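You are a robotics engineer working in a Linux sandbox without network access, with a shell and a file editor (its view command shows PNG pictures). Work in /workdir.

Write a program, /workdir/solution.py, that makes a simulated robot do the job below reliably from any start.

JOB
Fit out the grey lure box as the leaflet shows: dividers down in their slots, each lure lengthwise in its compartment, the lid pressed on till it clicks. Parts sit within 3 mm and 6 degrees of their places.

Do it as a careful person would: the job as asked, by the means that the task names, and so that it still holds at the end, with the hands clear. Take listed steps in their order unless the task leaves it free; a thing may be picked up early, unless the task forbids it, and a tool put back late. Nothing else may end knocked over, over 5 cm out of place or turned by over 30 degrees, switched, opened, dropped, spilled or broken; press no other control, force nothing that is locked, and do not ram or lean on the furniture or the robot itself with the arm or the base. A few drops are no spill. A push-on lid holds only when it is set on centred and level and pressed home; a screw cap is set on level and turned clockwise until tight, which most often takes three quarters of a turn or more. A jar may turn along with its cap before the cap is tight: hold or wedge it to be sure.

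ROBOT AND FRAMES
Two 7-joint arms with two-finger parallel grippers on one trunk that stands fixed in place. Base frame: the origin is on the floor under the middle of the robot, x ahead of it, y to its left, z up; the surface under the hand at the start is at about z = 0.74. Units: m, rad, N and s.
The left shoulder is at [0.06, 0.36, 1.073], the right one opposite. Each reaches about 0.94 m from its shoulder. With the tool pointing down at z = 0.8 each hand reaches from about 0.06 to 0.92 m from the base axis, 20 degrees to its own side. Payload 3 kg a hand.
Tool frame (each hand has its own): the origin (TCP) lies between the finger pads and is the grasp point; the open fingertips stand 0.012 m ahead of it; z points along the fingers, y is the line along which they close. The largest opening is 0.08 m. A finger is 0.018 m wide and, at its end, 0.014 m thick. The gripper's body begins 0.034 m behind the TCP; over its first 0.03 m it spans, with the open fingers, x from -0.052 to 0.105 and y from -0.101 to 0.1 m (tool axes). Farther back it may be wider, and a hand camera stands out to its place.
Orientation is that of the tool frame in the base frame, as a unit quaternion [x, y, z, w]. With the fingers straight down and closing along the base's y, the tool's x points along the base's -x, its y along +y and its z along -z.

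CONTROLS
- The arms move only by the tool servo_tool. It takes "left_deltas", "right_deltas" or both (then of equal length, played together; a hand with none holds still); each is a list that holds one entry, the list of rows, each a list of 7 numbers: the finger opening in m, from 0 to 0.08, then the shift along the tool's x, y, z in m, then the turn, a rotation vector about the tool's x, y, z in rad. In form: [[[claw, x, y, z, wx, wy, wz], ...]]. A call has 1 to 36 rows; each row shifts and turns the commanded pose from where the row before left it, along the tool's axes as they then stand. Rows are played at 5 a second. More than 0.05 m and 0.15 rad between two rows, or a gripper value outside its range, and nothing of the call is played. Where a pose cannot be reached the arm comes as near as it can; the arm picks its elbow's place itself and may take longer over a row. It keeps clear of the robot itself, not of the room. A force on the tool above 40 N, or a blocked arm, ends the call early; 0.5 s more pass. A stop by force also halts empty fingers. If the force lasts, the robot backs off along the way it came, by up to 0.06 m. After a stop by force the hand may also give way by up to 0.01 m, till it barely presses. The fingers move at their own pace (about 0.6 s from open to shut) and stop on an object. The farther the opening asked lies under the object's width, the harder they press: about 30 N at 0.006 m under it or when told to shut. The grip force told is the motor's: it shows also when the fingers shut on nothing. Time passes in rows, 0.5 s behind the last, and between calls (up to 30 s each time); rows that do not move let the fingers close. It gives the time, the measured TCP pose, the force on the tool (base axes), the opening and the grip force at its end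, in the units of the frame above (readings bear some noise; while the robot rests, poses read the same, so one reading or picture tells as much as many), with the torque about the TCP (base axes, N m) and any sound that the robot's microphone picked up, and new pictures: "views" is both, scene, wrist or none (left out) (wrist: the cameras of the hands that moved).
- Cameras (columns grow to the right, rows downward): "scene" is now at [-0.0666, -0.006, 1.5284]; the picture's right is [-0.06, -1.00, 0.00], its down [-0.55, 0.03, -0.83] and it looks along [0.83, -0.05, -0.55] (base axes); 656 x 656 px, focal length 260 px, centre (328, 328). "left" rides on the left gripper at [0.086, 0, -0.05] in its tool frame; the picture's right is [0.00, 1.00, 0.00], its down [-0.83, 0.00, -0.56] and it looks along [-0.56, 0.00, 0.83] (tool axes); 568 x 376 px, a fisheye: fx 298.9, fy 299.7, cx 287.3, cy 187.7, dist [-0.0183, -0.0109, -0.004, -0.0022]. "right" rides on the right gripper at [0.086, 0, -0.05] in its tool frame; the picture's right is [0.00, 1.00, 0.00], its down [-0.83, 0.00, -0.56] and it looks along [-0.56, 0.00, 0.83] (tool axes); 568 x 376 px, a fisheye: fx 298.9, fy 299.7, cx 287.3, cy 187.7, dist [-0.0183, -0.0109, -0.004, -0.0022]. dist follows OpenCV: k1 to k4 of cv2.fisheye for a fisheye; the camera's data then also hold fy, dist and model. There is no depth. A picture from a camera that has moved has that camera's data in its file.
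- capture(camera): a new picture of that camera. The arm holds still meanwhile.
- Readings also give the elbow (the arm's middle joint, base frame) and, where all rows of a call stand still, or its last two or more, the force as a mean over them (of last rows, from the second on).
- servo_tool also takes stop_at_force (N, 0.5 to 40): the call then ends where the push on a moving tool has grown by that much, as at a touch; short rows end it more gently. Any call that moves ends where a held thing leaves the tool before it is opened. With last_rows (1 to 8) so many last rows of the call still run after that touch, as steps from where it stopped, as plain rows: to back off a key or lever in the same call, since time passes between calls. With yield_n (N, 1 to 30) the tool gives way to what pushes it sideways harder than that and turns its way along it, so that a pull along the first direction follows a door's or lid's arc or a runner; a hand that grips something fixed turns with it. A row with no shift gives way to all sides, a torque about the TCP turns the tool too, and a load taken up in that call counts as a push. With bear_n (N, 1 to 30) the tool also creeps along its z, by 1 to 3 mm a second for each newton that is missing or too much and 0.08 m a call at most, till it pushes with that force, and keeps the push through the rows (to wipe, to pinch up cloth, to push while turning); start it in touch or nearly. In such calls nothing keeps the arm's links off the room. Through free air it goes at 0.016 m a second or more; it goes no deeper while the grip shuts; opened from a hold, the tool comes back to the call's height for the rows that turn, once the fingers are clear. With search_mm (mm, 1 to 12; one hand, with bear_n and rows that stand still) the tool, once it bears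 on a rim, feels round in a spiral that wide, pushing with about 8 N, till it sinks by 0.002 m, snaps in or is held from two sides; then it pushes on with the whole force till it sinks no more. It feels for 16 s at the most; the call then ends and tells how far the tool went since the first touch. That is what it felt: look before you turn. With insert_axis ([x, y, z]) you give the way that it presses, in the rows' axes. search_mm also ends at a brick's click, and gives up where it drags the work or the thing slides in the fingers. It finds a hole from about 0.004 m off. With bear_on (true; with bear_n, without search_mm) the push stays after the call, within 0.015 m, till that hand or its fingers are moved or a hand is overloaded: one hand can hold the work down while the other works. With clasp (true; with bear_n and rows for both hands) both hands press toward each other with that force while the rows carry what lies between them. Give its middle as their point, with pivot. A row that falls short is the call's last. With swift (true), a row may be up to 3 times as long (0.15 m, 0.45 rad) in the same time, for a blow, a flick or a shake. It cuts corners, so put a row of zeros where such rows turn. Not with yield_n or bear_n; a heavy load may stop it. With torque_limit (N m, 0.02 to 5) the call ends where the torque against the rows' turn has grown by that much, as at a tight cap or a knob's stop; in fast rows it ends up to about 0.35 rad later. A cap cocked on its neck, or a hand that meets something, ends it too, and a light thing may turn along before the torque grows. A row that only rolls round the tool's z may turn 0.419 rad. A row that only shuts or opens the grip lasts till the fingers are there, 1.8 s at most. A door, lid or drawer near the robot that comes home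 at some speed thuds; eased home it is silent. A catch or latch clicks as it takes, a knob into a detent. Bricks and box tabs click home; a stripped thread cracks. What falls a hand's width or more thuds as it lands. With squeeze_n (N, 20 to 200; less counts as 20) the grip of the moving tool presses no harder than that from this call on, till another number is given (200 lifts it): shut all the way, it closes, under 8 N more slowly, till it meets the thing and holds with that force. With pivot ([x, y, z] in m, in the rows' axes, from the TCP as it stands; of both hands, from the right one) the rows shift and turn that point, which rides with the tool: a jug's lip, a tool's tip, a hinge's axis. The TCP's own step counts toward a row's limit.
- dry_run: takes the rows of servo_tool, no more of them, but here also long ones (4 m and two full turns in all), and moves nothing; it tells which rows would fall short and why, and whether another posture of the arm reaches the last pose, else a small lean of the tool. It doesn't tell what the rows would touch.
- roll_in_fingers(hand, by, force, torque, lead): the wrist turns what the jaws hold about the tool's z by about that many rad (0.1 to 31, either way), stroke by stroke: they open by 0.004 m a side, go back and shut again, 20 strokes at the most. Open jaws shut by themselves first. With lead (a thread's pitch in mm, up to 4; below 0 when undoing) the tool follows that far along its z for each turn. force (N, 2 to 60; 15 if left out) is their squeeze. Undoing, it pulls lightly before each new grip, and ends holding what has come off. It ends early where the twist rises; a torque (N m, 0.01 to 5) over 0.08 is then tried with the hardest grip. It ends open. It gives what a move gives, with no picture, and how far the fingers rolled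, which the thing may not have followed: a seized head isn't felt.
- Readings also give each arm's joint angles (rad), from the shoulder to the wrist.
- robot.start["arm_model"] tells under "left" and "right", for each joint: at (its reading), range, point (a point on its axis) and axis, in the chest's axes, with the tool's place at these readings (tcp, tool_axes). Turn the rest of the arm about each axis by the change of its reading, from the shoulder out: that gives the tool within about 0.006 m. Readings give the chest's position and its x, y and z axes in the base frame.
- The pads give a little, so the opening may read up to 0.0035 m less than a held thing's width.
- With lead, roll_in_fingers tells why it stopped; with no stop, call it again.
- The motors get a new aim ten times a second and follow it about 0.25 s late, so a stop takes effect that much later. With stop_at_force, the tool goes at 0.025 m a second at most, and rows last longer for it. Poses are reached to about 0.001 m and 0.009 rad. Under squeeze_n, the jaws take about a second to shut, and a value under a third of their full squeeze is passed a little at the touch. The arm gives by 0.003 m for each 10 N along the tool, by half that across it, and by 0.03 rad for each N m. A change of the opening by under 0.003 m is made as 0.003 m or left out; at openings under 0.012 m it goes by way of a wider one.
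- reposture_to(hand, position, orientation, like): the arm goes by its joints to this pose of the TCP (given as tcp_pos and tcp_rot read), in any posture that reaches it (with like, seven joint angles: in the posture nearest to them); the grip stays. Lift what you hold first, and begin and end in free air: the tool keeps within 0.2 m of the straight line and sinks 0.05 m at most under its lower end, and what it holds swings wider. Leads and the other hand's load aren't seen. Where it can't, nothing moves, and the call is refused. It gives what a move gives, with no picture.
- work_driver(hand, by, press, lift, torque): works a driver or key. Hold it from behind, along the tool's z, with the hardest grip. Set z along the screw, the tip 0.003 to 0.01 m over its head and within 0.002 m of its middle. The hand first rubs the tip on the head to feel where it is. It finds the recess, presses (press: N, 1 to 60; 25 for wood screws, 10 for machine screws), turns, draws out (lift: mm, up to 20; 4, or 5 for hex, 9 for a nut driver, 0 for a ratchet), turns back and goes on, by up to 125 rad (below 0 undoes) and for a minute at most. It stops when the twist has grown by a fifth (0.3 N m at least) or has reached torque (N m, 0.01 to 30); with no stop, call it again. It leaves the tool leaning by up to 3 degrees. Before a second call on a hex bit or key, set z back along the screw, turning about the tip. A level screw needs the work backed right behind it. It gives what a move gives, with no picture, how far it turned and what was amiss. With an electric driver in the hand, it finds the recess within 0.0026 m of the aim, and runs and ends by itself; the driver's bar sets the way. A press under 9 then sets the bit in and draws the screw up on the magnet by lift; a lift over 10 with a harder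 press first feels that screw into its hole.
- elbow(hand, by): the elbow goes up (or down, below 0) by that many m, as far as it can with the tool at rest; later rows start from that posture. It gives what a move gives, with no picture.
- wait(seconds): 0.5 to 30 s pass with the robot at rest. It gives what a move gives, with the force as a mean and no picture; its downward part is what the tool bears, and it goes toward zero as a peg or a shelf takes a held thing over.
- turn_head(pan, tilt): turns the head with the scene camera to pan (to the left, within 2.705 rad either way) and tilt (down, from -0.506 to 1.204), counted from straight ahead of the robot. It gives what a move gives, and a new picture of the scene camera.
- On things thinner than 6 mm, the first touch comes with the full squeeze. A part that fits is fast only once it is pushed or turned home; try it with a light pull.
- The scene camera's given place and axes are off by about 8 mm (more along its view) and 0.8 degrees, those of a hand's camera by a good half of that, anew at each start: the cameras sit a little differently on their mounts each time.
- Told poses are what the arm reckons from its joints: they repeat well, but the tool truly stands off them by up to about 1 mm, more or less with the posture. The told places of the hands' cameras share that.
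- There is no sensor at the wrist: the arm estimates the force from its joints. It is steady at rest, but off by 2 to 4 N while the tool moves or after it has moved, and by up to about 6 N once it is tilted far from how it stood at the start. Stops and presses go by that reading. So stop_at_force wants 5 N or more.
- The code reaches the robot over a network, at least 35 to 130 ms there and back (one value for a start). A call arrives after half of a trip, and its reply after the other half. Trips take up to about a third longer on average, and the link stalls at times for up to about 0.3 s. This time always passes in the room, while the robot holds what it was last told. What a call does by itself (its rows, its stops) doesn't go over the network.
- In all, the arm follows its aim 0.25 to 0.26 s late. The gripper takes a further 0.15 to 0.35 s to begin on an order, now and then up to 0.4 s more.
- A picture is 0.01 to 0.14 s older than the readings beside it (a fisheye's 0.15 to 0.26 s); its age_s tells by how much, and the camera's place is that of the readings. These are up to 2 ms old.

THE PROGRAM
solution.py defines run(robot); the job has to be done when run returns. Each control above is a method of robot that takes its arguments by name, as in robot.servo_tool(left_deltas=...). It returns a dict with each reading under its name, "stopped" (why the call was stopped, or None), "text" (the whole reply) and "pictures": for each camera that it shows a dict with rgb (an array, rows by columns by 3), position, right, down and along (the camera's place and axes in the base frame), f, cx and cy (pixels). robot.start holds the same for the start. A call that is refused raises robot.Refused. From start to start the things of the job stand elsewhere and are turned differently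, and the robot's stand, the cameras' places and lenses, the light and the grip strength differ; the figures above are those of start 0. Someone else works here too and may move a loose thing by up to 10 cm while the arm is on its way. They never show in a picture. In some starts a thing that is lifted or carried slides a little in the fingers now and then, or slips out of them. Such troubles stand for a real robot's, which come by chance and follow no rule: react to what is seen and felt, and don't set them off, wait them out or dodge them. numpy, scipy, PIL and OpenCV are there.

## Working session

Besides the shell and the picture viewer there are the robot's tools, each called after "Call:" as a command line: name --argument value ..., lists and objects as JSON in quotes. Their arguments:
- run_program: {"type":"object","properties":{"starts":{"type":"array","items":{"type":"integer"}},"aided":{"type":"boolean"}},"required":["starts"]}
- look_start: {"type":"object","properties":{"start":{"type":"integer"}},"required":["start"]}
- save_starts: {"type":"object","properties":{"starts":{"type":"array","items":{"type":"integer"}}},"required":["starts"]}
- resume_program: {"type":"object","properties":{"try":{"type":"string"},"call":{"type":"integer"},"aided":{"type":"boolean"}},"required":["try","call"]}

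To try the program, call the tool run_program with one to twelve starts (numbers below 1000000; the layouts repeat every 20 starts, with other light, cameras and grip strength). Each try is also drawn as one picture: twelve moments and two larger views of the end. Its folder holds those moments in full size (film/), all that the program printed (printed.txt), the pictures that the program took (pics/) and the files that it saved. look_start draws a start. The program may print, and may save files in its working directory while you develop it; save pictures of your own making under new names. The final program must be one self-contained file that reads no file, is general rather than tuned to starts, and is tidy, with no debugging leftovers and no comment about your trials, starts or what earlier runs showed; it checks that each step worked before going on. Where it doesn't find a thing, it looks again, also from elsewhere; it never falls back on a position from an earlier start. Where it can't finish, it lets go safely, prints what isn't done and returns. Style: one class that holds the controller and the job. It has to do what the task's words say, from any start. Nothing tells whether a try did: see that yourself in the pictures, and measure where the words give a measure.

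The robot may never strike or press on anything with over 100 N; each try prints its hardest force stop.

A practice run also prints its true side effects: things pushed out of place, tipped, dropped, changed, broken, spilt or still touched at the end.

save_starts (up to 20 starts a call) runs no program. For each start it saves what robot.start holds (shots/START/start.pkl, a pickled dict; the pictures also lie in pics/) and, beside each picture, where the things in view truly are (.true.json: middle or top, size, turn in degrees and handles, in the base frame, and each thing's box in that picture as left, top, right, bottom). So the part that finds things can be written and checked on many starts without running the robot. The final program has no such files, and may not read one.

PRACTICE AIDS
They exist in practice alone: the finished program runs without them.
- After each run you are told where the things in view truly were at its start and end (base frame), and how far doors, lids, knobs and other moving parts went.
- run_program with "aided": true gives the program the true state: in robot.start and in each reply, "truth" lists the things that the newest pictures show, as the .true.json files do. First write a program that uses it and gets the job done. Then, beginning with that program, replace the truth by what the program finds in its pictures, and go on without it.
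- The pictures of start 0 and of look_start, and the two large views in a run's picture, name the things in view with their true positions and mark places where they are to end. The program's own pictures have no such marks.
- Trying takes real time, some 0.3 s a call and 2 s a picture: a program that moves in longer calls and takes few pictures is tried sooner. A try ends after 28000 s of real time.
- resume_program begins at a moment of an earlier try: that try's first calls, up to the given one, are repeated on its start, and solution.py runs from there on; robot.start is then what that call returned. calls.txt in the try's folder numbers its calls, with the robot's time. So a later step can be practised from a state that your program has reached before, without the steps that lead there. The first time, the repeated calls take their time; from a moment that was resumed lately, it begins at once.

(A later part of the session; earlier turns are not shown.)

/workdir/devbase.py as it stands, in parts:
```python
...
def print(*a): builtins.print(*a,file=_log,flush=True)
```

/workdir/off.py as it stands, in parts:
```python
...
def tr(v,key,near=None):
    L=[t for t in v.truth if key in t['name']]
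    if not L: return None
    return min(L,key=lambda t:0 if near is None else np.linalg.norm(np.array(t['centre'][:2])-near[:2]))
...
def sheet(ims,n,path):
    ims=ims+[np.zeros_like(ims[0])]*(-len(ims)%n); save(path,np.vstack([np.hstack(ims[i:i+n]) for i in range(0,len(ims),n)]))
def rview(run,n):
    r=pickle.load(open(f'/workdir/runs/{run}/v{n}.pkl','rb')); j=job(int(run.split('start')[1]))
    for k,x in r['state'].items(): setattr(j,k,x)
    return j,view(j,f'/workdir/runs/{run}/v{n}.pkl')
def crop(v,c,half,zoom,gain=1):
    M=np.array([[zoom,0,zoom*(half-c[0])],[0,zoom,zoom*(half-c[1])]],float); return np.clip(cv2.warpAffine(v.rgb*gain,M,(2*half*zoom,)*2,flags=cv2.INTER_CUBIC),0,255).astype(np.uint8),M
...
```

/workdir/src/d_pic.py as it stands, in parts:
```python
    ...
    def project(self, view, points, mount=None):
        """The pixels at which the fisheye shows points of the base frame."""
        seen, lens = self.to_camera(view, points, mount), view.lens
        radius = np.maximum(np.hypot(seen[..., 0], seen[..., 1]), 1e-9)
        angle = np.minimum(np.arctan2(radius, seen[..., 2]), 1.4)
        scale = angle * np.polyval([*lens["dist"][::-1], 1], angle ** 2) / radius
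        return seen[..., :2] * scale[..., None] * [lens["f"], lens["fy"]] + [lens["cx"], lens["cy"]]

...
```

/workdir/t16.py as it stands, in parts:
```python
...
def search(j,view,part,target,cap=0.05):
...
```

Call:
run_program --starts '[2,11,16,19]' --aided true

```text
start 2: the program ran to its end; ended at 669 s after 470 calls; force stops 0; side effects: none; picture: runs/041_start2/film.png
truly, at the start (base frame, m): orange divider middle [0.408, -0.165, 0.771], turned -90.0 degrees; orange divider middle [0.408, -0.207, 0.771], turned -90.0 degrees; orange divider middle [0.408, -0.249, 0.771], turned -90.0 degrees; orange divider middle [0.408, -0.291, 0.771], turned -90.0 degrees; green minnow lure middle [0.53, -0.195, 0.762], turned -75.0 degrees; blue minnow lure middle [0.605, 0.06, 0.762], turned -75.0 degrees; pink popper lure middle [0.475, -0.195, 0.763], turned -88.0 degrees; purple pencil lure middle [0.605, -0.07, 0.762], turned -75.0 degrees; red crankbait lure middle [0.475, -0.305, 0.763], turned -81.0 degrees; yellow crankbait lure middle [0.625, 0.17, 0.763], turned -81.0 degrees; black crankbait lure middle [0.585, -0.195, 0.763], turned -81.0 degrees; clear lid middle [0.466, 0.24, 0.767], turned -14.0 degrees; lure box leaflet middle [0.819, 0.022, 0.873], turned -88.0 degrees; grey lure box middle [0.475, 0.0, 0.771], turned -90.0 degrees; lure packing board middle [0.52, 0.0, 0.753], turned -90.0 degrees
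truly, at the end (base frame, m): orange divider middle [0.517, 0.0, 0.772], turned -90.0 degrees; orange divider middle [0.473, 0.0, 0.772], turned -90.0 degrees; orange divider middle [0.43, 0.036, 0.772], turned -90.0 degrees; orange divider middle [0.429, -0.035, 0.772], turned -90.0 degrees; green minnow lure middle [0.518, 0.053, 0.766], turned -74.0 degrees; blue minnow lure middle [0.518, -0.052, 0.766], turned -73.0 degrees; pink popper lure middle [0.474, 0.053, 0.767], turned -89.0 degrees; purple pencil lure middle [0.474, -0.052, 0.766], turned -74.0 degrees; red crankbait lure middle [0.429, 0.071, 0.767], turned -80.0 degrees; yellow crankbait lure middle [0.429, 0.0, 0.767], turned -79.0 degrees; black crankbait lure middle [0.429, -0.07, 0.767], turned -80.0 degrees; clear lid middle [0.474, 0.0, 0.794], turned -90.0 degrees
Trouble: the divider left the fingers
Trouble: the fingers missed the fallen divider
Trouble: the lid left the fingers
The box is fitted out.

start 11: the program ran to its end; ended at 618 s after 415 calls; force stops 0; side effects: none; picture: runs/041_start11/film.png
truly, at the start (base frame, m): orange divider middle [0.558, -0.065, 0.771], turned -90.0 degrees; orange divider middle [0.558, -0.107, 0.771], turned -90.0 degrees; orange divider middle [0.558, -0.149, 0.771], turned -90.0 degrees; orange divider middle [0.558, -0.191, 0.771], turned -90.0 degrees; green minnow lure middle [0.68, -0.095, 0.762], turned -71.0 degrees; blue minnow lure middle [0.755, 0.16, 0.762], turned -71.0 degrees; pink popper lure middle [0.625, -0.095, 0.763], turned -87.0 degrees; purple pencil lure middle [0.755, 0.03, 0.762], turned -70.0 degrees; red crankbait lure middle [0.625, -0.205, 0.763], turned -78.0 degrees; yellow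 crankbait lure middle [0.775, 0.27, 0.763], turned -78.0 degrees; black crankbait lure middle [0.735, -0.095, 0.763], turned -78.0 degrees; clear lid middle [0.555, 0.401, 0.765], turned -86.0 degrees; grey lure box middle [0.625, 0.1, 0.771], turned -90.0 degrees; lure packing board middle [0.67, 0.1, 0.753], turned -90.0 degrees
truly, at the end (base frame, m): orange divider middle [0.668, 0.106, 0.772], turned -90.0 degrees; orange divider middle [0.625, 0.105, 0.772], turned -90.0 degrees; orange divider middle [0.58, 0.141, 0.772], turned -90.0 degrees; orange divider middle [0.581, 0.071, 0.772], turned -90.0 degrees; green minnow lure middle [0.669, 0.159, 0.766], turned -77.0 degrees; blue minnow lure middle [0.668, 0.053, 0.766], turned -76.0 degrees; pink popper lure middle [0.625, 0.158, 0.767], turned -89.0 degrees; purple pencil lure middle [0.625, 0.053, 0.766], turned -76.0 degrees; red crankbait lure middle [0.582, 0.176, 0.767], turned -81.0 degrees; yellow crankbait lure middle [0.581, 0.105, 0.767], turned -81.0 degrees; black crankbait lure middle [0.581, 0.035, 0.767], turned 100.0 degrees; clear lid middle [0.624, 0.106, 0.794], turned -91.0 degrees
Trouble: the black left the fingers
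Trouble: the black is not where it was last seen
Trouble: the black is not where it was last seen
Trouble: the black is not where it was last seen
Trouble: the black is not where it was last seen
Trouble: the black is not where it was last seen
Trouble: the black is not where it was last seen
The box is fitted out.

start 16: the program ran to its end; ended at 428 s after 324 calls; force stops 0; side effects: none; picture: runs/041_start16/film.png
truly, at the start (base frame, m): orange divider middle [0.458, -0.165, 0.771], turned -90.0 degrees; orange divider middle [0.458, -0.207, 0.771], turned -90.0 degrees; orange divider middle [0.458, -0.249, 0.771], turned -90.0 degrees; orange divider middle [0.458, -0.291, 0.771], turned -90.0 degrees; green minnow lure middle [0.58, -0.195, 0.762], turned -74.0 degrees; blue minnow lure middle [0.655, 0.06, 0.762], turned -74.0 degrees; pink popper lure middle [0.525, -0.195, 0.763], turned -88.0 degrees; purple pencil lure middle [0.655, -0.07, 0.762], turned -74.0 degrees; red crankbait lure middle [0.525, -0.305, 0.763], turned -80.0 degrees; yellow crankbait lure middle [0.675, 0.17, 0.763], turned -80.0 degrees; black crankbait lure middle [0.635, -0.195, 0.763], turned -80.0 degrees; clear lid middle [0.501, 0.32, 0.767], turned -63.0 degrees; grey lure box middle [0.525, 0.0, 0.771], turned -90.0 degrees; lure packing board middle [0.57, 0.0, 0.753], turned -90.0 degrees; lure box leaflet middle [0.865, -0.028, 0.873], turned -97.0 degrees
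truly, at the end (base frame, m): orange divider middle [0.568, -0.001, 0.772], turned -90.0 degrees; orange divider middle [0.525, -0.001, 0.772], turned -90.0 degrees; orange divider middle [0.48, 0.034, 0.772], turned -90.0 degrees; orange divider middle [0.48, -0.036, 0.772], turned -90.0 degrees; green minnow lure middle [0.569, 0.051, 0.766], turned -75.0 degrees; blue minnow lure middle [0.57, -0.054, 0.766], turned -75.0 degrees; pink popper lure middle [0.525, 0.051, 0.767], turned -88.0 degrees; purple pencil lure middle [0.525, -0.053, 0.766], turned -74.0 degrees; red crankbait lure middle [0.48, 0.069, 0.767], turned -80.0 degrees; yellow crankbait lure middle [0.481, -0.001, 0.767], turned -81.0 degrees; black crankbait lure middle [0.479, -0.072, 0.767], turned -82.0 degrees; clear lid middle [0.524, -0.001, 0.794], turned -90.0 degrees
The box is fitted out.

start 19: the program ran to its end; ended at 418 s after 333 calls; force stops 1, the hardest at 40 N; side effects: none; picture: runs/041_start19/film.png
truly, at the start (base frame, m): orange divider middle [0.408, -0.065, 0.771], turned -90.0 degrees; orange divider middle [0.408, -0.107, 0.771], turned -90.0 degrees; orange divider middle [0.408, -0.149, 0.771], turned -90.0 degrees; orange divider middle [0.408, -0.191, 0.771], turned -90.0 degrees; green minnow lure middle [0.53, -0.095, 0.762], turned -72.0 degrees; blue minnow lure middle [0.605, 0.16, 0.762], turned -72.0 degrees; pink popper lure middle [0.475, -0.095, 0.763], turned -88.0 degrees; purple pencil lure middle [0.605, 0.03, 0.762], turned -71.0 degrees; red crankbait lure middle [0.475, -0.205, 0.763], turned -78.0 degrees; yellow crankbait lure middle [0.625, 0.27, 0.763], turned -78.0 degrees; black crankbait lure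 middle [0.585, -0.095, 0.763], turned -78.0 degrees; clear lid middle [0.416, 0.392, 0.766], turned -87.0 degrees; lure box leaflet middle [0.814, 0.174, 0.873], turned -82.0 degrees; lure packing board middle [0.52, 0.1, 0.753], turned -90.0 degrees; grey lure box middle [0.475, 0.1, 0.771], turned -90.0 degrees
truly, at the end (base frame, m): orange divider middle [0.518, 0.101, 0.772], turned -91.0 degrees; orange divider middle [0.474, 0.101, 0.772], turned -91.0 degrees; orange divider middle [0.43, 0.137, 0.772], turned -91.0 degrees; orange divider middle [0.429, 0.066, 0.772], turned -91.0 degrees; green minnow lure middle [0.519, 0.153, 0.766], turned -73.0 degrees; blue minnow lure middle [0.517, 0.049, 0.766], turned -74.0 degrees; pink popper lure middle [0.474, 0.153, 0.767], turned -89.0 degrees; purple pencil lure middle [0.473, 0.048, 0.766], turned -73.0 degrees; red crankbait lure middle [0.431, 0.171, 0.767], turned -80.0 degrees; yellow crankbait lure middle [0.429, 0.101, 0.767], turned -81.0 degrees; black crankbait lure middle [0.429, 0.03, 0.767], turned -81.0 degrees; clear lid middle [0.474, 0.101, 0.794], turned -91.0 degrees
The box is fitted out.
```

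```bash
cd /workdir && grep -n -B3 -A3 '\* play.*force' runs/041_start19/log.txt | cut -c1-220; echo; awk '/> pack_lure \(black/{p=1} /> pack_lure \(green/{p=0} p' runs/041_start11/log.txt | grep -v -e find_box -e see_box -e withdraw| cut -c1-200 | head -60; for s in 2 11 16 19; do grep -o 'max q1.*' runs/041_start$s/log.txt | tail -1; done
```

```text
240- - see_box (v85) = None [473.1 100.2 789.7] yaw -0.55 TRUE est-true [1.1 0.2 1.7] rel.box 
241- - seat_in_hand (v85, black, [-1.  -0.2  6.7  0. ]) = [-1.1 -0.1  6.7  0. ] TRUE est-true [ 0.5 -0.4  4.9] rel.box [-1. 45.] yaw -91.0 tilt 2 z [0.821, 0.855]
242- - lower (0.7997, 6, 0.003) = True at [  1.2   0.9 810.9 -90.8   0.1  -0.1] F [-0.9, -0.2, 0.6] 
243:  * play stopped in row 8 (left hand): the force on the tool changed by as much as was asked; the commanded pose now lies on the row's line, as far along as the tool got ['heard: snap'] [  1.1   1.3 806.2 -90.8   0. 
244- - lower (0.7877, 25, 0.002) = True at [  1.1   1.3 806.2 -90.8   0.    0.3] F [-1.4, 0.0, 4.1] ['heard: snap']
245-< close_lid  = True 
246-> withdraw () t 411.6 left q [0.1 0.4 0.4] max q1 0.78

> pack_lure (black) t 167.7 left q [0.4 1.  0.1] max q1 0.67
 - find (black) = [ 110.2 -196.1  763.   -88.7] 
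   - lower (0.759, 6, 0.0015) = True at [ 110.3 -201.1  765.8   89.9   -0.2    0.1] F [-1.5, 1.7, 0.9] 
  - touch_down ([ 109.9 -201.2  767.    89.7    0.     0. ], 0.001) = None at [ 109.6 -201.   767.2   89.9   -0.2    0.1]
 - pick_up (black, [ 110.2 -196.1  763.   -88.7]) = [ 109.9 -195.2  763.2  -90.3] gap 0.0234
 - seat_in_hand (v40, black, [  -5.8   -0.3    3.8 3141.6]) = [  -6.1    1.5    3.8 3141.6] TRUE est-true [-2.1  1.3  0.2] rel.box [ 110. -195.] yaw -176.0 tilt 90 z [0.754, 0.772]
 * play stopped in row 3 (right hand): the held thing left the tool; the commanded pose is now the measured one [] [-45.  -76.1 814.8  89.7   0.2  -0.2] 0.0
! pack_lure the black left the fingers
> pack_lure (black) t 203.3 right q [0.2 0.6 0.7] max q1 0.67
 - find (black) = [ -40.4 -153.2  763.   100.9] 
 > make_room (black, [ -40.4 -153.2  763.   100.9]) t 206.2 right q [-0.   0.6  0.6] max q1 0.67
 < make_room  = False 
 ! pick_up the black is not where it was last seen
! pack_lure the black is not where it was last seen
> pack_lure (black) t 221.2 right q [-1.6 -0.8  2. ] max q1 1.58
 - find (black) = [ -40.5 -153.   763.   101.1] 
 > make_room (black, [ -40.5 -153.   763.   101.1]) t 224.3 right q [-1.8 -0.9  2.1] max q1 1.80
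  > push ([626.6  -7.4 778.9], [-0.   5.2  0. ], 0.08) t 224.3 right q [-1.8 -0.9  2.1] max q1 1.80
   - lower (0.7909, 6, 0.015) = False at [   0.7 -121.1  790.8   90.2    0.    -0.2] F [-1.4, 0.2, 0.7] 
 < make_room  = True 
< pack_lure  = False 
> pack_lure (black) t 237.6 right q [-1.6 -0.8  2. ] max q1 1.98
 - find (black) = [ -38.8 -160.5  763.   101.5] 
 > make_room (black, [ -38.8 -160.5  763.   101.5]) t 240.0 right q [-1.8 -0.9  2.1] max q1 1.98
 < make_room  = False 
 ! pick_up the black is not where it was last seen
! pack_lure the black is not where it was last seen
> pack_lure (black) t 255.0 right q [-1.5 -0.9  1.9] max q1 1.98
 - find (black) = [ -40.1 -159.   763.   100.5] 
 > make_room (black, [ -40.1 -159.   763.   100.5]) t 257.9 right q [-1.8 -1.   2. ] max q1 1.98
 < make_room  = False 
 ! pick_up the black is not where it was last seen
! pack_lure the black is not where it was last seen
> pack_lure (black) t 276.1 right q [0.2 0.6 0.7] max q1 1.98
 - find (black) = [ -40.9 -159.4  763.   101.7] 
 > make_room (black, [ -40.9 -159.4  763.   101.7]) t 279.1 right q [-0.1  0.7  0.7] max q1 1.98
 < make_room  = False 
 ! pick_up the black is not where it was last seen
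! pack_lure the black is not where it was last seen
> pack_lure (black) t 301.2 right q [0.2 0.6 0.7] max q1 2.55
 - find (black) = [ -40.8 -158.9  763.   101.2] 
 > make_room (black, [ -40.8 -158.9  763.   101.2]) t 304.2 right q [-0.1  0.7  0.7] max q1 2.55
 < make_room  = False 
 ! pick_up the black is not where it was last seen
! pack_lure the black is not where it was last seen
> pack_lure (black) t 325.5 right q [0.2 0.6 0.7] max q1 2.55
 - find (black) = [ -41.6 -158.1  763.   100.8] 
 > make_room (black, [ -41.6 -158.1  763.   100.8]) t 328.4 right q [-0.1  0.7  0.7] max q1 2.55
 < make_room  = False 
 ! pick_up the black is not where it was last seen
! pack_lure the black is not where it was last seen
> pack_lure (black) t 487.6 left q [0.4 0.7 0. ] max q1 2.58
 - find (black) = [ -38.9 -159.   763.   101.2] 
 > make_room (black, [ -38.9 -159.   763.   101.2]) t 489.7 left q [0.6 0.7 0.1] max q1 2.58
 < make_room  = False 
  - touch_down ([ -41.5 -154.6  767.   -77.7    0.     0. ], 0.001) = None at [ -41.  -153.8  779.3  -78.2   -0.    -0.4]
 - pick_up (black, [ -38.9 -159.   763.   101.2]) = [ -40.2 -160.4  775.3  102.3] gap 0.0234
 - seat_in_hand (v85, black, [  -6.6   -0.6    4.  3141.6]) = [  -3.     0.3    4.  3141.6] TRUE est-true [ 2.1 -7.   3.3] rel.box [ -42. -149.] yaw 103.0 tilt 108 z [0.755, 0.789]
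 - seat_in_hand (v86, black, [  -3.     0.3    4.  3141.6], [-0. -0. -0.  0.  0.  0.  0.]) = [   0.1    1.7    4.  3141.6] TRUE est-true [-1.4  4.   5.5] rel.box [-45. -80.] yaw -90.0 tilt 109 z [0.78
 - packed_lure (v87, black) = [-52.  -64.4 768.6 -87.8] err [-7.8  6.5  0.   2. ] TRUE est-true [-1.5  0.5  1.6] rel.box [-50. -64.] yaw -88.0 tilt 90 z [0.758, 0.776]
max q1 1.19
max q1 2.58
max q1 0.81
max q1 0.78
```

```bash
cd /workdir && grep -n '40\b' runs/041_start19/calls.txt | head; grep -n 'play' runs/041_start19/log.txt | cut -c1-250; grep -n 'lower' runs/041_start19/log.txt | awk -F'F \\[' '{print $2}' | tr '\n' ' ' | cut -c1-900; grep -n -A12 '> close_lid' runs/041_start19/log.txt | cut -c1-200; cat > t1.py <<'E'
from off import *
ims=[]
for run,n in (('041_start11',43),('041_start11',44),('041_start11',84),('041_start11',85)):
    j,v=rview(run,n); t=tr(v,'black'); print(t['centre'],t['tilt'],t['yaw'],t['foot_top_z'],v.pose)
    c=j.project(v,np.array([t['centre']]))[0]; im,M=crop(v,c,78,2,1.3); ims.append(im)
sheet(ims,4,'v/o.png')
E
python3 t1.py
```

```text
33:33 40.6 s servo_tool
34:34 40.7 s capture
40:40 48.6 s servo_tool
120:120 140.6 s servo_tool
140:140 166.9 s servo_tool
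192:192 240.2 s servo_tool
240:240 302.3 s servo_tool
271:271 340.0 s servo_tool
272:272 340.1 s capture
243:  * play stopped in row 8 (left hand): the force on the tool changed by as much as was asked; the commanded pose now lies on the row's line, as far along as the tool got ['heard: snap'] [  1.1   1.3 806.2 -90.8   0.    0.3] 0.0135
-1.2, 0.5, 2.4]  -0.9, -0.8, 1.6]  -2.0, 0.8, 2.8]  -1.7, 0.2, 1.3]  -0.7, 0.5, 4.4]  -0.7, 0.6, 1.9]  -2.2, 0.3, 1.9]  0.2, 0.7, 2.3]  1.5, 0.3, 1.4]  1.0, 0.7, 3.9]  -0.2, -0.8, 0.8]  -0.9, 0.0, 2.5]  0.0, -0.4, 2.1]  -0.9, 1.8, 1.7]  -2.1, 0.9, 2.8]  -0.2, 0.4, 2.2]  -0.9, -0.9, 2.6]  -0.9, 0.8, 2.7]  -0.1, 0.7, 0.6]  -0.6, 0.0, 2.7]  -2.0, -1.3, 3.2]  -0.7, -0.4, 3.1]  -0.9, -0.2, 0.6]  -1.4, 0.0, 4.1] ['heard: snap'] 
234:> close_lid () t 387.6 left q [0.  0.4 0.5] max q1 0.78
235- - find (lid) = [-56.7 291.4 772.3 -86.8] 
236-   - lower (0.7703, 6, 0.0015) = True at [-54.8 292.  776.8 -87.2   0.2   0.3] F [-0.7, -0.4, 3.1] 
237-  - touch_down ([-56.4 292.  778.3 -87.1   0.    0. ], 0.001) = None at [-55.9 292.  777.6 -87.2   0.2   0.3]
238- - pick_up (lid, [-56.7 291.4 772.3 -86.8]) = [-56.4 292.  771.6 -87.1] gap 0.0135
239- - seat_in_hand (v84, black, [ 0.1 -0.7  6.7  0. ]) = [-1.  -0.2  6.7  0. ] TRUE est-true [ 0.2 -0.8  5.6] rel.box [-56. 293.] yaw -88.0 tilt 2 z [0.749, 0.784]
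240- - see_box (v85) = None [473.1 100.2 789.7] yaw -0.55 TRUE est-true [1.1 0.2 1.7] rel.box 
241- - seat_in_hand (v85, black, [-1.  -0.2  6.7  0. ]) = [-1.1 -0.1  6.7  0. ] TRUE est-true [ 0.5 -0.4  4.9] rel.box [-1. 45.] yaw -91.0 tilt 2 z [0.821, 0.855]
242- - lower (0.7997, 6, 0.003) = True at [  1.2   0.9 810.9 -90.8   0.1  -0.1] F [-0.9, -0.2, 0.6] 
243-  * play stopped in row 8 (left hand): the force on the tool changed by as much as was asked; the commanded pose now lies on the row's line, as far along as the tool got ['heard: snap'] [  1.1   1
244- - lower (0.7877, 25, 0.002) = True at [  1.1   1.3 806.2 -90.8   0.    0.3] F [-1.4, 0.0, 4.1] ['heard: snap']
245-< close_lid  = True 
246-> withdraw () t 411.6 left q [0.1 0.4 0.4] max q1 0.78
[0.581, -0.052, 0.773] 123 90.0 [0.75, 0.795] [ 0.58 -0.05  0.82  1.76 -0.    0.  ]
[0.581, -0.052, 0.773] 123 90.0 [0.75, 0.795] [ 0.57  0.1   1.03 -0.    0.   -0.  ]
[0.581, -0.052, 0.773] 123 90.0 [0.75, 0.795] [ 0.59 -0.05  0.82 -1.38 -0.    0.  ]
[0.583, -0.044, 0.772] 108 103.0 [0.755, 0.789] [ 0.58 -0.05  0.78 -1.36 -0.   -0.01]
```

View /workdir/v/o.png

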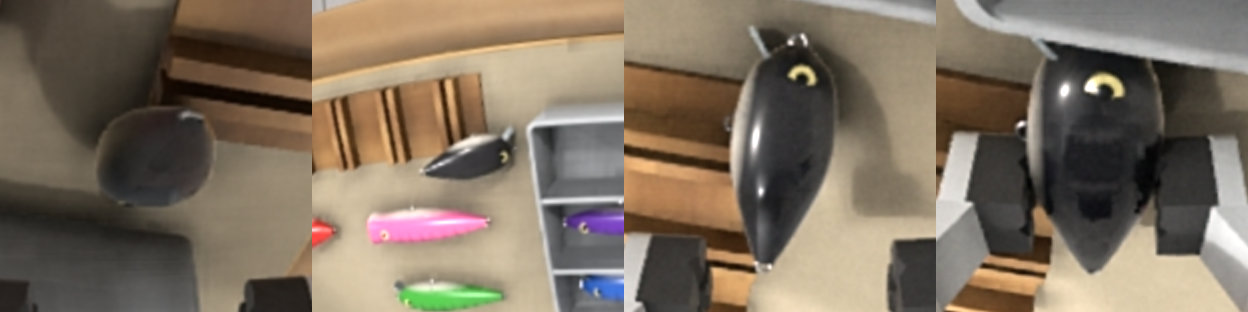

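```bash
cd /workdir && grep 'packed_lure.*black' runs/041_start11/log.txt | cut -c1-200; cat > t1.py <<'E'
from off import *
import re
ims=[]
ns=[int(re.search(r'v(\d+)',l).group(1)) for l in open('runs/041_start11/log.txt') if 'packed_lure' in l and 'black' in l]
for n in [86]+ns[:1]+ns[-2:]:
    j,v=rview('041_start11',n); t=tr(v,'black'); print(t['centre'],t['tilt'],t['yaw'],t['foot_top_z'],v.pose)
    c=j.project(v,np.array([t['centre']]))[0]; im,M=crop(v,c,78,2,1.5); ims.append(im)
sheet(ims,4,'v/o.png')
E
python3 t1.py
```

```text
 - packed_lure (v87, black) = [-52.  -64.4 768.6 -87.8] err [-7.8  6.5  0.   2. ] TRUE est-true [-1.5  0.5  1.6] rel.box [-50. -64.] yaw -88.0 tilt 90 z [0.758, 0.776]
 - packed_lure (v91, black) = [-52.1 -63.8 768.8 -87.9] err [-7.8  7.   0.   2. ] TRUE est-true [-1.5  0.7  1.8] rel.box [-50. -64.] yaw 108.0 tilt 90 z [0.758, 0.776]
 - packed_lure (v92, black) = [-44.8 -70.3 767.6 -89.9] err [-0.5  0.5  0.   0. ] TRUE est-true [-1.   2.8  0.6] rel.box [-44. -71.] yaw 104.0 tilt 90 z [0.758, 0.776]
[0.58, 0.025, 0.806] 109 -90.0 [0.789, 0.824] [ 0.58  0.03  0.82  1.57 -0.   -0.  ]
[0.575, 0.041, 0.767] 90 -88.0 [0.758, 0.776] [ 0.63  0.03  0.83 -0.    0.21  0.  ]
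[0.575, 0.041, 0.767] 90 108.0 [0.758, 0.776] [0.63 0.03 0.83 0.   0.21 0.  ]
[0.582, 0.034, 0.767] 90 104.0 [0.758, 0.776] [ 0.63  0.03  0.83 -0.01  0.21 -0.  ]
```

View /workdir/v/o.png

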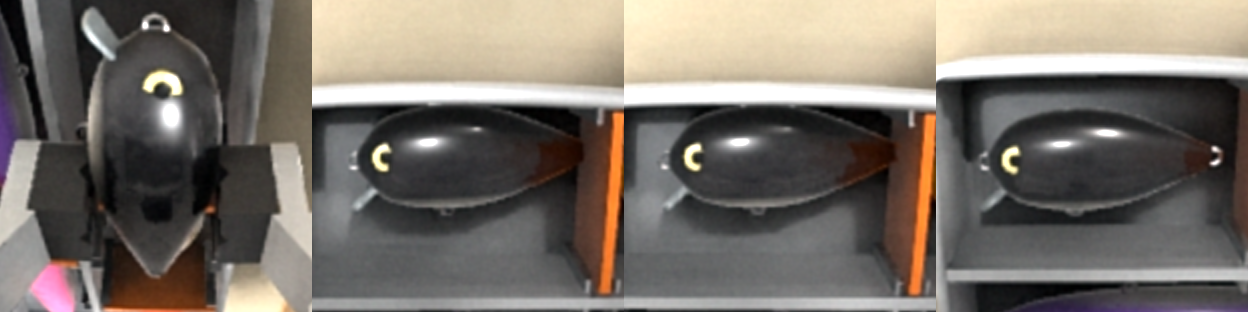

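```bash
cd /workdir && wc -l src/*.py && cat src/a_head.py src/b_geo.py src/c_move.py
```

```text
  106 src/a_head.py
   89 src/b_geo.py
  107 src/c_move.py
  417 src/d_pic.py
   84 src/e_find.py
  241 src/f_hand.py
  154 src/f_stray.py
  218 src/g_job.py
 1416 total
"""Fits out the grey lure box as its leaflet shows: dividers, then lures, then the lid.

Lengths are in m and angles in rad. The pose of a hand is (x, y, z, yaw, pitch, roll), with all
angles zero for fingers that point down and close along y. The pose of a thing is (x, y, z, yaw).
"""
from types import SimpleNamespace

import cv2
import numpy as np
from scipy.ndimage import gaussian_filter1d
from scipy.optimize import least_squares
from scipy.spatial.transform import Rotation

MM = 0.001
DEG = np.pi / 180


class LureBoxJob:
    """Controls both arms and does the job."""

    TRIES = 8

    # The robot.
    SIDE = {"left": 1, "right": -1}
    OTHER = {"left": "right", "right": "left"}
    SHOULDERS = {"left": np.array([0.06, 0.36, 1.073]), "right": np.array([0.06, -0.36, 1.073])}
    ARM, ARM_OFFSET, WRIST = 0.695, 0.088, 0.207
    EASY_REACH, FULL_REACH = 0.74, 0.79
    FINGERTIP = 12 * MM
    FINGERS_DOWN = np.diag([-1.0, 1.0, -1.0])

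    # The table, the packing board on it and the box. The box's pose is the middle of its rim.
    TABLE = 0.74
    BOARD = np.array([300, 750, 14]) * MM
    BOX = np.array([135, 216, 34]) * MM
    BOX_DEPTH = 30 * MM
    RIM = TABLE + BOARD[2] + BOX[2]
    CLEAR = RIM + 27 * MM
    RIM_X, RIB_X, RIM_Y = 66.5 * MM, 22.2 * MM, 107 * MM
    DIVIDER = np.array([40, 3, 29]) * MM
    DIVIDER_CORNER = 16.8 * MM
    RACK_PLACE = np.array([50, 42, 13]) * MM
    LID = np.array([222, 141, 11.3]) * MM
    LID_SKIRT = 7 * MM
    HANDLE = np.array([75, 13.3, 14]) * MM

    # The leaflet's plan, in mm from the middle of the box. All lures head to the box's -y.
    SLOTS = [(44.5, 0), (0, 0), (-44.5, 35.3), (-44.5, -35.3)]
    LURES = {
        "purple": ("pencil", (0, -53)),
        "blue": ("minnow", (44.5, -53)),
        "black": ("crankbait", (-44.5, -70.7)),
        "green": ("minnow", (44.5, 53)),
        "pink": ("popper", (0, 53)),
        "red": ("crankbait", (-44.5, 70.7)),
        "yellow": ("crankbait", (-44.5, 0)),
    }

    # Lures on their side, in mm: the height, where to grip, how far tailward of its place to let
    # go (a falling lure runs on headward), and the half widths from tail to head.
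    SHAPES = {
        "minnow": (16, 10, 4, {-42.5: 2, -34: 4.3, -24: 6.7, -14: 8.6, -4: 9.8, 6: 10.4, 16: 10.5,
                               26: 9.6, 34: 7.6, 39: 5, 43.5: 2}),
        "popper": (19, 10, 4, {-43.5: 1.5, -33.5: 4.8, -23.5: 7.3, -13.5: 9.1, -3.5: 10.2,
                               6.5: 10.5, 16.5: 10.4, 31.5: 10.1, 44.5: 10}),
        "pencil": (17, 5, 3, {-44: 2.5, -38: 5.5, -30: 8, -18: 9.2, 2: 9.4, 17: 8.6, 30: 6.9,
                              40: 4.3, 46.5: 1.5}),
        "crankbait": (18, 6, 1, {-27: 1.5, -19: 5.5, -9: 9.3, 1: 11.5, 8: 12, 16: 10.8, 22: 8,
                                 26.5: 3.5}),
    }
    CRANKBAIT_EYE = np.array([21.5, 2.5, 6]) * MM

    # Paints: hue and its spread in degrees, the least and the full saturation.
    PAINTS = {
        "green": (117, 35, 0.10, 0.50),
        "blue": (221, 20, 0.12, 0.60),
        "purple": (266, 20, 0.10, 0.55),
        "pink": (333, 19, 0.10, 0.45),
        "red": (1, 11, 0.20, 0.70),
        "yellow": (48, 11, 0.28, 0.68),
        "orange": (23, 10, 0.55, 0.80),
        "eye": (50, 14, 0.12, 0.30),
    }

    def __init__(self, robot):
        self.robot = robot
        self.reading = robot.start
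        self.hand = "left"
        self.opening = {hand: 0.08 for hand in self.SIDE}
        self.mount = {hand: self.told_mount(hand) for hand in self.SIDE}
        self.balance = {}
        self.calibrated = set()
        self.parts = {name: self.lure_model(name) for name in self.LURES}
        self.parts["divider"] = self.divider_model()
        self.parts["lid"] = self.handle_model()
        self.box = None
        self.board = None
        self.rack = []
        self.racked = []
        self.seen = {}
        self.taken_from = {}
        self.box_home = None
        self.filled = set()
        self.divider_out = False
        self.troubled = False

    # ------------------------------------------------------------------ geometry

    @staticmethod
    def wrap(angle, period=2 * np.pi):
        return (angle + period / 2) % period - period / 2

    @staticmethod
    def place(pose, points):
        """Takes points from a thing's own frame to the base frame."""
        cos, sin = np.cos(pose[3]), np.sin(pose[3])
        return np.asarray(points) @ [[cos, sin, 0], [-sin, cos, 0], [0, 0, 1]] + pose[:3]

    @staticmethod
    def local(pose, points):
        """Takes points from the base frame to a thing's own frame."""
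        cos, sin = np.cos(pose[3]), np.sin(pose[3])
        return (np.asarray(points) - pose[:3]) @ [[cos, -sin, 0], [sin, cos, 0], [0, 0, 1]]

    def covers(self, pose, size, points, margin=0.0):
        """Tells which points lie over a rectangle of that size."""
        return (np.abs(self.local(pose, points)[..., :2]) < np.asarray(size[:2]) / 2 + margin).all(-1)

    @staticmethod
    def grid(xs, ys, zs):
        return np.stack(np.meshgrid(xs, ys, zs, indexing="ij"), -1).reshape(-1, 3)

    def corners(self, size):
        return self.grid(*([-half, half] for half in size / 2))

    def axes(self, pose):
        return Rotation.from_euler("ZYX", pose[3:]).as_matrix() @ self.FINGERS_DOWN

    def from_tool(self, pose, points):
        return np.asarray(points) @ self.axes(pose).T + pose[:3]

    def to_tool(self, pose, points):
        return (np.asarray(points) - pose[:3]) @ self.axes(pose)

    # A part's model holds: its paint, points that span its outline, its size, the height of its
    # middle over what it lies on, the height under which it is hidden, the least share of its
    # outline and the least score that a picture must show, the point to grip it at, the opening to
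    # come with, and the range of the gap between fingers that hold it.

    def lure_model(self, name):
        """The painted part of a lure's body, head along +x, without its pale belly at -y."""
        height, grip, lead, widths = self.SHAPES[self.LURES[name][0]]
        along, half = np.array(list(widths.items()), float).T
        turn = np.linspace(-2.5, 2.5, 21)
        points = np.stack([np.outer(along, np.ones_like(turn)), np.outer(half, np.cos(turn)),
                           np.outer(half, np.sin(turn)) * height / 2 / half.max()], -1)
        size = np.array([np.ptp(along), 2 * half.max(), height]) * MM
        return SimpleNamespace(
            paint=name, points=points.reshape(-1, 3) * MM, size=size, middle=size[2] / 2,
            hidden=-np.inf, least_share=0.3, least_score=0.9 if name == "black" else 0.75,
            grip=[grip * MM, 0, self.FINGERTIP + MM - size[2] / 2], opening=36 * MM,
            gaps=(12 * MM, 27 * MM), lead=lead * MM)

    def divider_model(self):
        """A divider as it stands in the rack, whose rails hide its foot."""
        return SimpleNamespace(
            paint="orange", points=self.corners(self.DIVIDER), size=self.DIVIDER, middle=17.5 * MM,
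            hidden=-4.5 * MM, least_share=0.3, least_score=0.9,
            grip=[0, 0, 11.5 * MM], opening=20 * MM, gaps=(1 * MM, 4 * MM))

    def handle_model(self):
        """The black handle in the middle of the clear lid."""
        return SimpleNamespace(
            paint="black", points=self.corners(self.HANDLE), size=self.HANDLE,
            middle=self.LID[2] + self.HANDLE[2] / 2, hidden=-np.inf, least_share=0.75,
            least_score=0.9, grip=[0, 0, 6 * MM], opening=40 * MM, gaps=(11 * MM, 16 * MM))

    def over_box(self, name, margin=0.0):
        """Tells whether a part was last seen in or over the box."""
        return name in self.seen and self.covers(self.box, self.BOX, self.seen[name][:3], margin)

    def on_lid(self, pose):
        return "lid" in self.seen and self.covers(self.seen["lid"], self.LID, pose[:3], -3 * MM)

    def goal_of(self, name):
        """The pose in which a lure is to lie in the box."""
        height = self.parts[name].middle - self.BOX_DEPTH
        spot = self.place(self.box, [*np.array(self.LURES[name][1]) * MM, height])
        return np.r_[spot, self.box[3] - np.pi / 2]

    def slot_pose(self, slot):
        """The pose of a divider that is down in its slot."""
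        height = self.DIVIDER[2] / 2 - self.BOX_DEPTH
        return np.r_[self.place(self.box, [*np.array(slot) * MM, height]), self.box[3]]

    # ------------------------------------------------------------------ moving

    def pose(self, hand=None):
        hand = hand or self.hand
        axes = Rotation.from_quat(self.reading[hand + "_tcp_rot"]).as_matrix() @ self.FINGERS_DOWN
        return np.r_[self.reading[hand + "_tcp_pos"], Rotation.from_matrix(axes).as_euler("ZYX")]

    def gap(self):
        return self.reading[self.hand + "_finger_gap"]

    def holding(self):
        return self.opening[self.hand] == 0 and self.gap() > 0.8 * MM

    def clicked(self):
        return "snap" in self.reading["text"]

    def stretch(self, hand, *spots):
        """How far the farthest of these spots lies from a shoulder, seen from above."""
        return max(np.linalg.norm(spot[:2] - self.SHOULDERS[hand][:2]) for spot in spots)

    def within_reach(self, pose):
        """The pose, drawn level towards the shoulder if the arm would else be at full stretch."""
        way = self.from_tool(pose, [0, 0, -self.WRIST]) - self.SHOULDERS[self.hand]
        reach = np.sqrt(self.ARM ** 2 - way[2] ** 2) + self.ARM_OFFSET
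        return pose - np.r_[way[:2] * max(1 - reach / np.linalg.norm(way[:2]), 0), np.zeros(4)]

    def easy_yaw(self, yaw):
        """Of a yaw and its opposite, the one that the working wrist turns to more easily."""
        middle = -30 * DEG * self.SIDE[self.hand]
        return middle + self.wrap(yaw - middle, np.pi)

    def play(self, steps, **options):
        """Plays steps of the working hand and one that stands still; gives why it stopped, or None."""
        rows = [[self.opening[self.hand], *map(float, step)] for step in [*steps, np.zeros(6)]]
        for first in range(0, len(rows), 36):
            deltas = {self.hand + "_deltas": [rows[first:first + 36]]}
            self.reading = self.robot.servo_tool(**deltas, **options)
            if self.reading["stopped"]:
                break
        return self.reading["stopped"]

    def move(self, goal, step=0.04, **options):
        """Moves straight to a pose; gives why it did not get there, or None."""
        way = goal - self.pose()
        count = int(max(np.linalg.norm(way[:3]) / step, np.abs(way[3:]).sum() / 0.14)) + 1
        poses = np.linspace(self.pose(), goal, count + 1)
        turns = Rotation.from_matrix([self.axes(pose) for pose in poses])
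        shifts = [self.to_tool(start, end[:3]) for start, end in zip(poses, poses[1:])]
        stop = self.play(np.c_[shifts, (turns[:-1].inv() * turns[1:]).as_rotvec()], **options)
        miss = np.abs(goal - self.pose())
        if not stop and (miss[:3].max() > 10 * MM or miss[3:].max() > 4 * DEG):
            return "the arm fell short"
        return stop

    def go(self, goal):
        """Moves through free air, where any stop is a trouble."""
        stop = self.move(goal)
        if stop:
            raise RuntimeError(stop)

    def at_height(self, height, pose=None):
        pose = self.pose() if pose is None else pose
        return np.r_[pose[:2], height, pose[3:]]

    def rise(self, height=CLEAR):
        if self.pose()[2] < height - 2 * MM:
            self.go(self.at_height(height))

    def lower(self, height, force, step=4 * MM):
        """Sinks to a height or till the force has grown by so much; tells whether it met something."""
        return bool(self.move(self.at_height(height), step, stop_at_force=force))

    def touch_down(self, goal, clearance, doubt=0.0):
        """Sinks to about a pose till the fingertips touch, and eases off so that they can close."""
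        if not self.move(self.at_height(goal[2] + doubt + 3 * MM, goal), 15 * MM, stop_at_force=8):
            self.lower(goal[2] - 8 * MM, 6, 1.5 * MM)
        self.go(self.at_height(self.pose()[2] + clearance))

    def set_fingers(self, opening):
        self.opening[self.hand] = float(min(opening, 0.08))
        self.play([])

    def park(self):
        """Takes the empty working hand up and to its own side, in the arm's first posture."""
        place = [0.4, 0.5 * self.SIDE[self.hand], 1.02]
        stop = self.move(self.at_height(max(self.pose()[2], self.CLEAR + 0.08)))
        self.opening[self.hand] = 0.08
        stop = stop or self.move(np.r_[place, 0, 0, 0])
        posture, first = (list(reading[self.hand + "_joint angles"])
                          for reading in (self.reading, self.robot.start))
        if stop or abs(posture[2] - first[2]) > 0.8:
            self.reading = self.robot.reposture_to(hand=self.hand, position=place,
                                                   orientation=[0, 1, 0, 0], like=first)
            self.go(np.r_[place, 0, 0, 0])

    def change_to(self, hand):
        if hand != self.hand:
            self.park()
            self.hand = hand
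        if hand not in self.calibrated:
            self.find_box()

    def use(self, *spots):
        """Changes hands if the working one barely reaches these spots and the other does better."""
        if self.stretch(self.hand, *spots) > self.EASY_REACH:
            self.change_to(min(self.SIDE, key=lambda hand: self.stretch(hand, *spots)))
```

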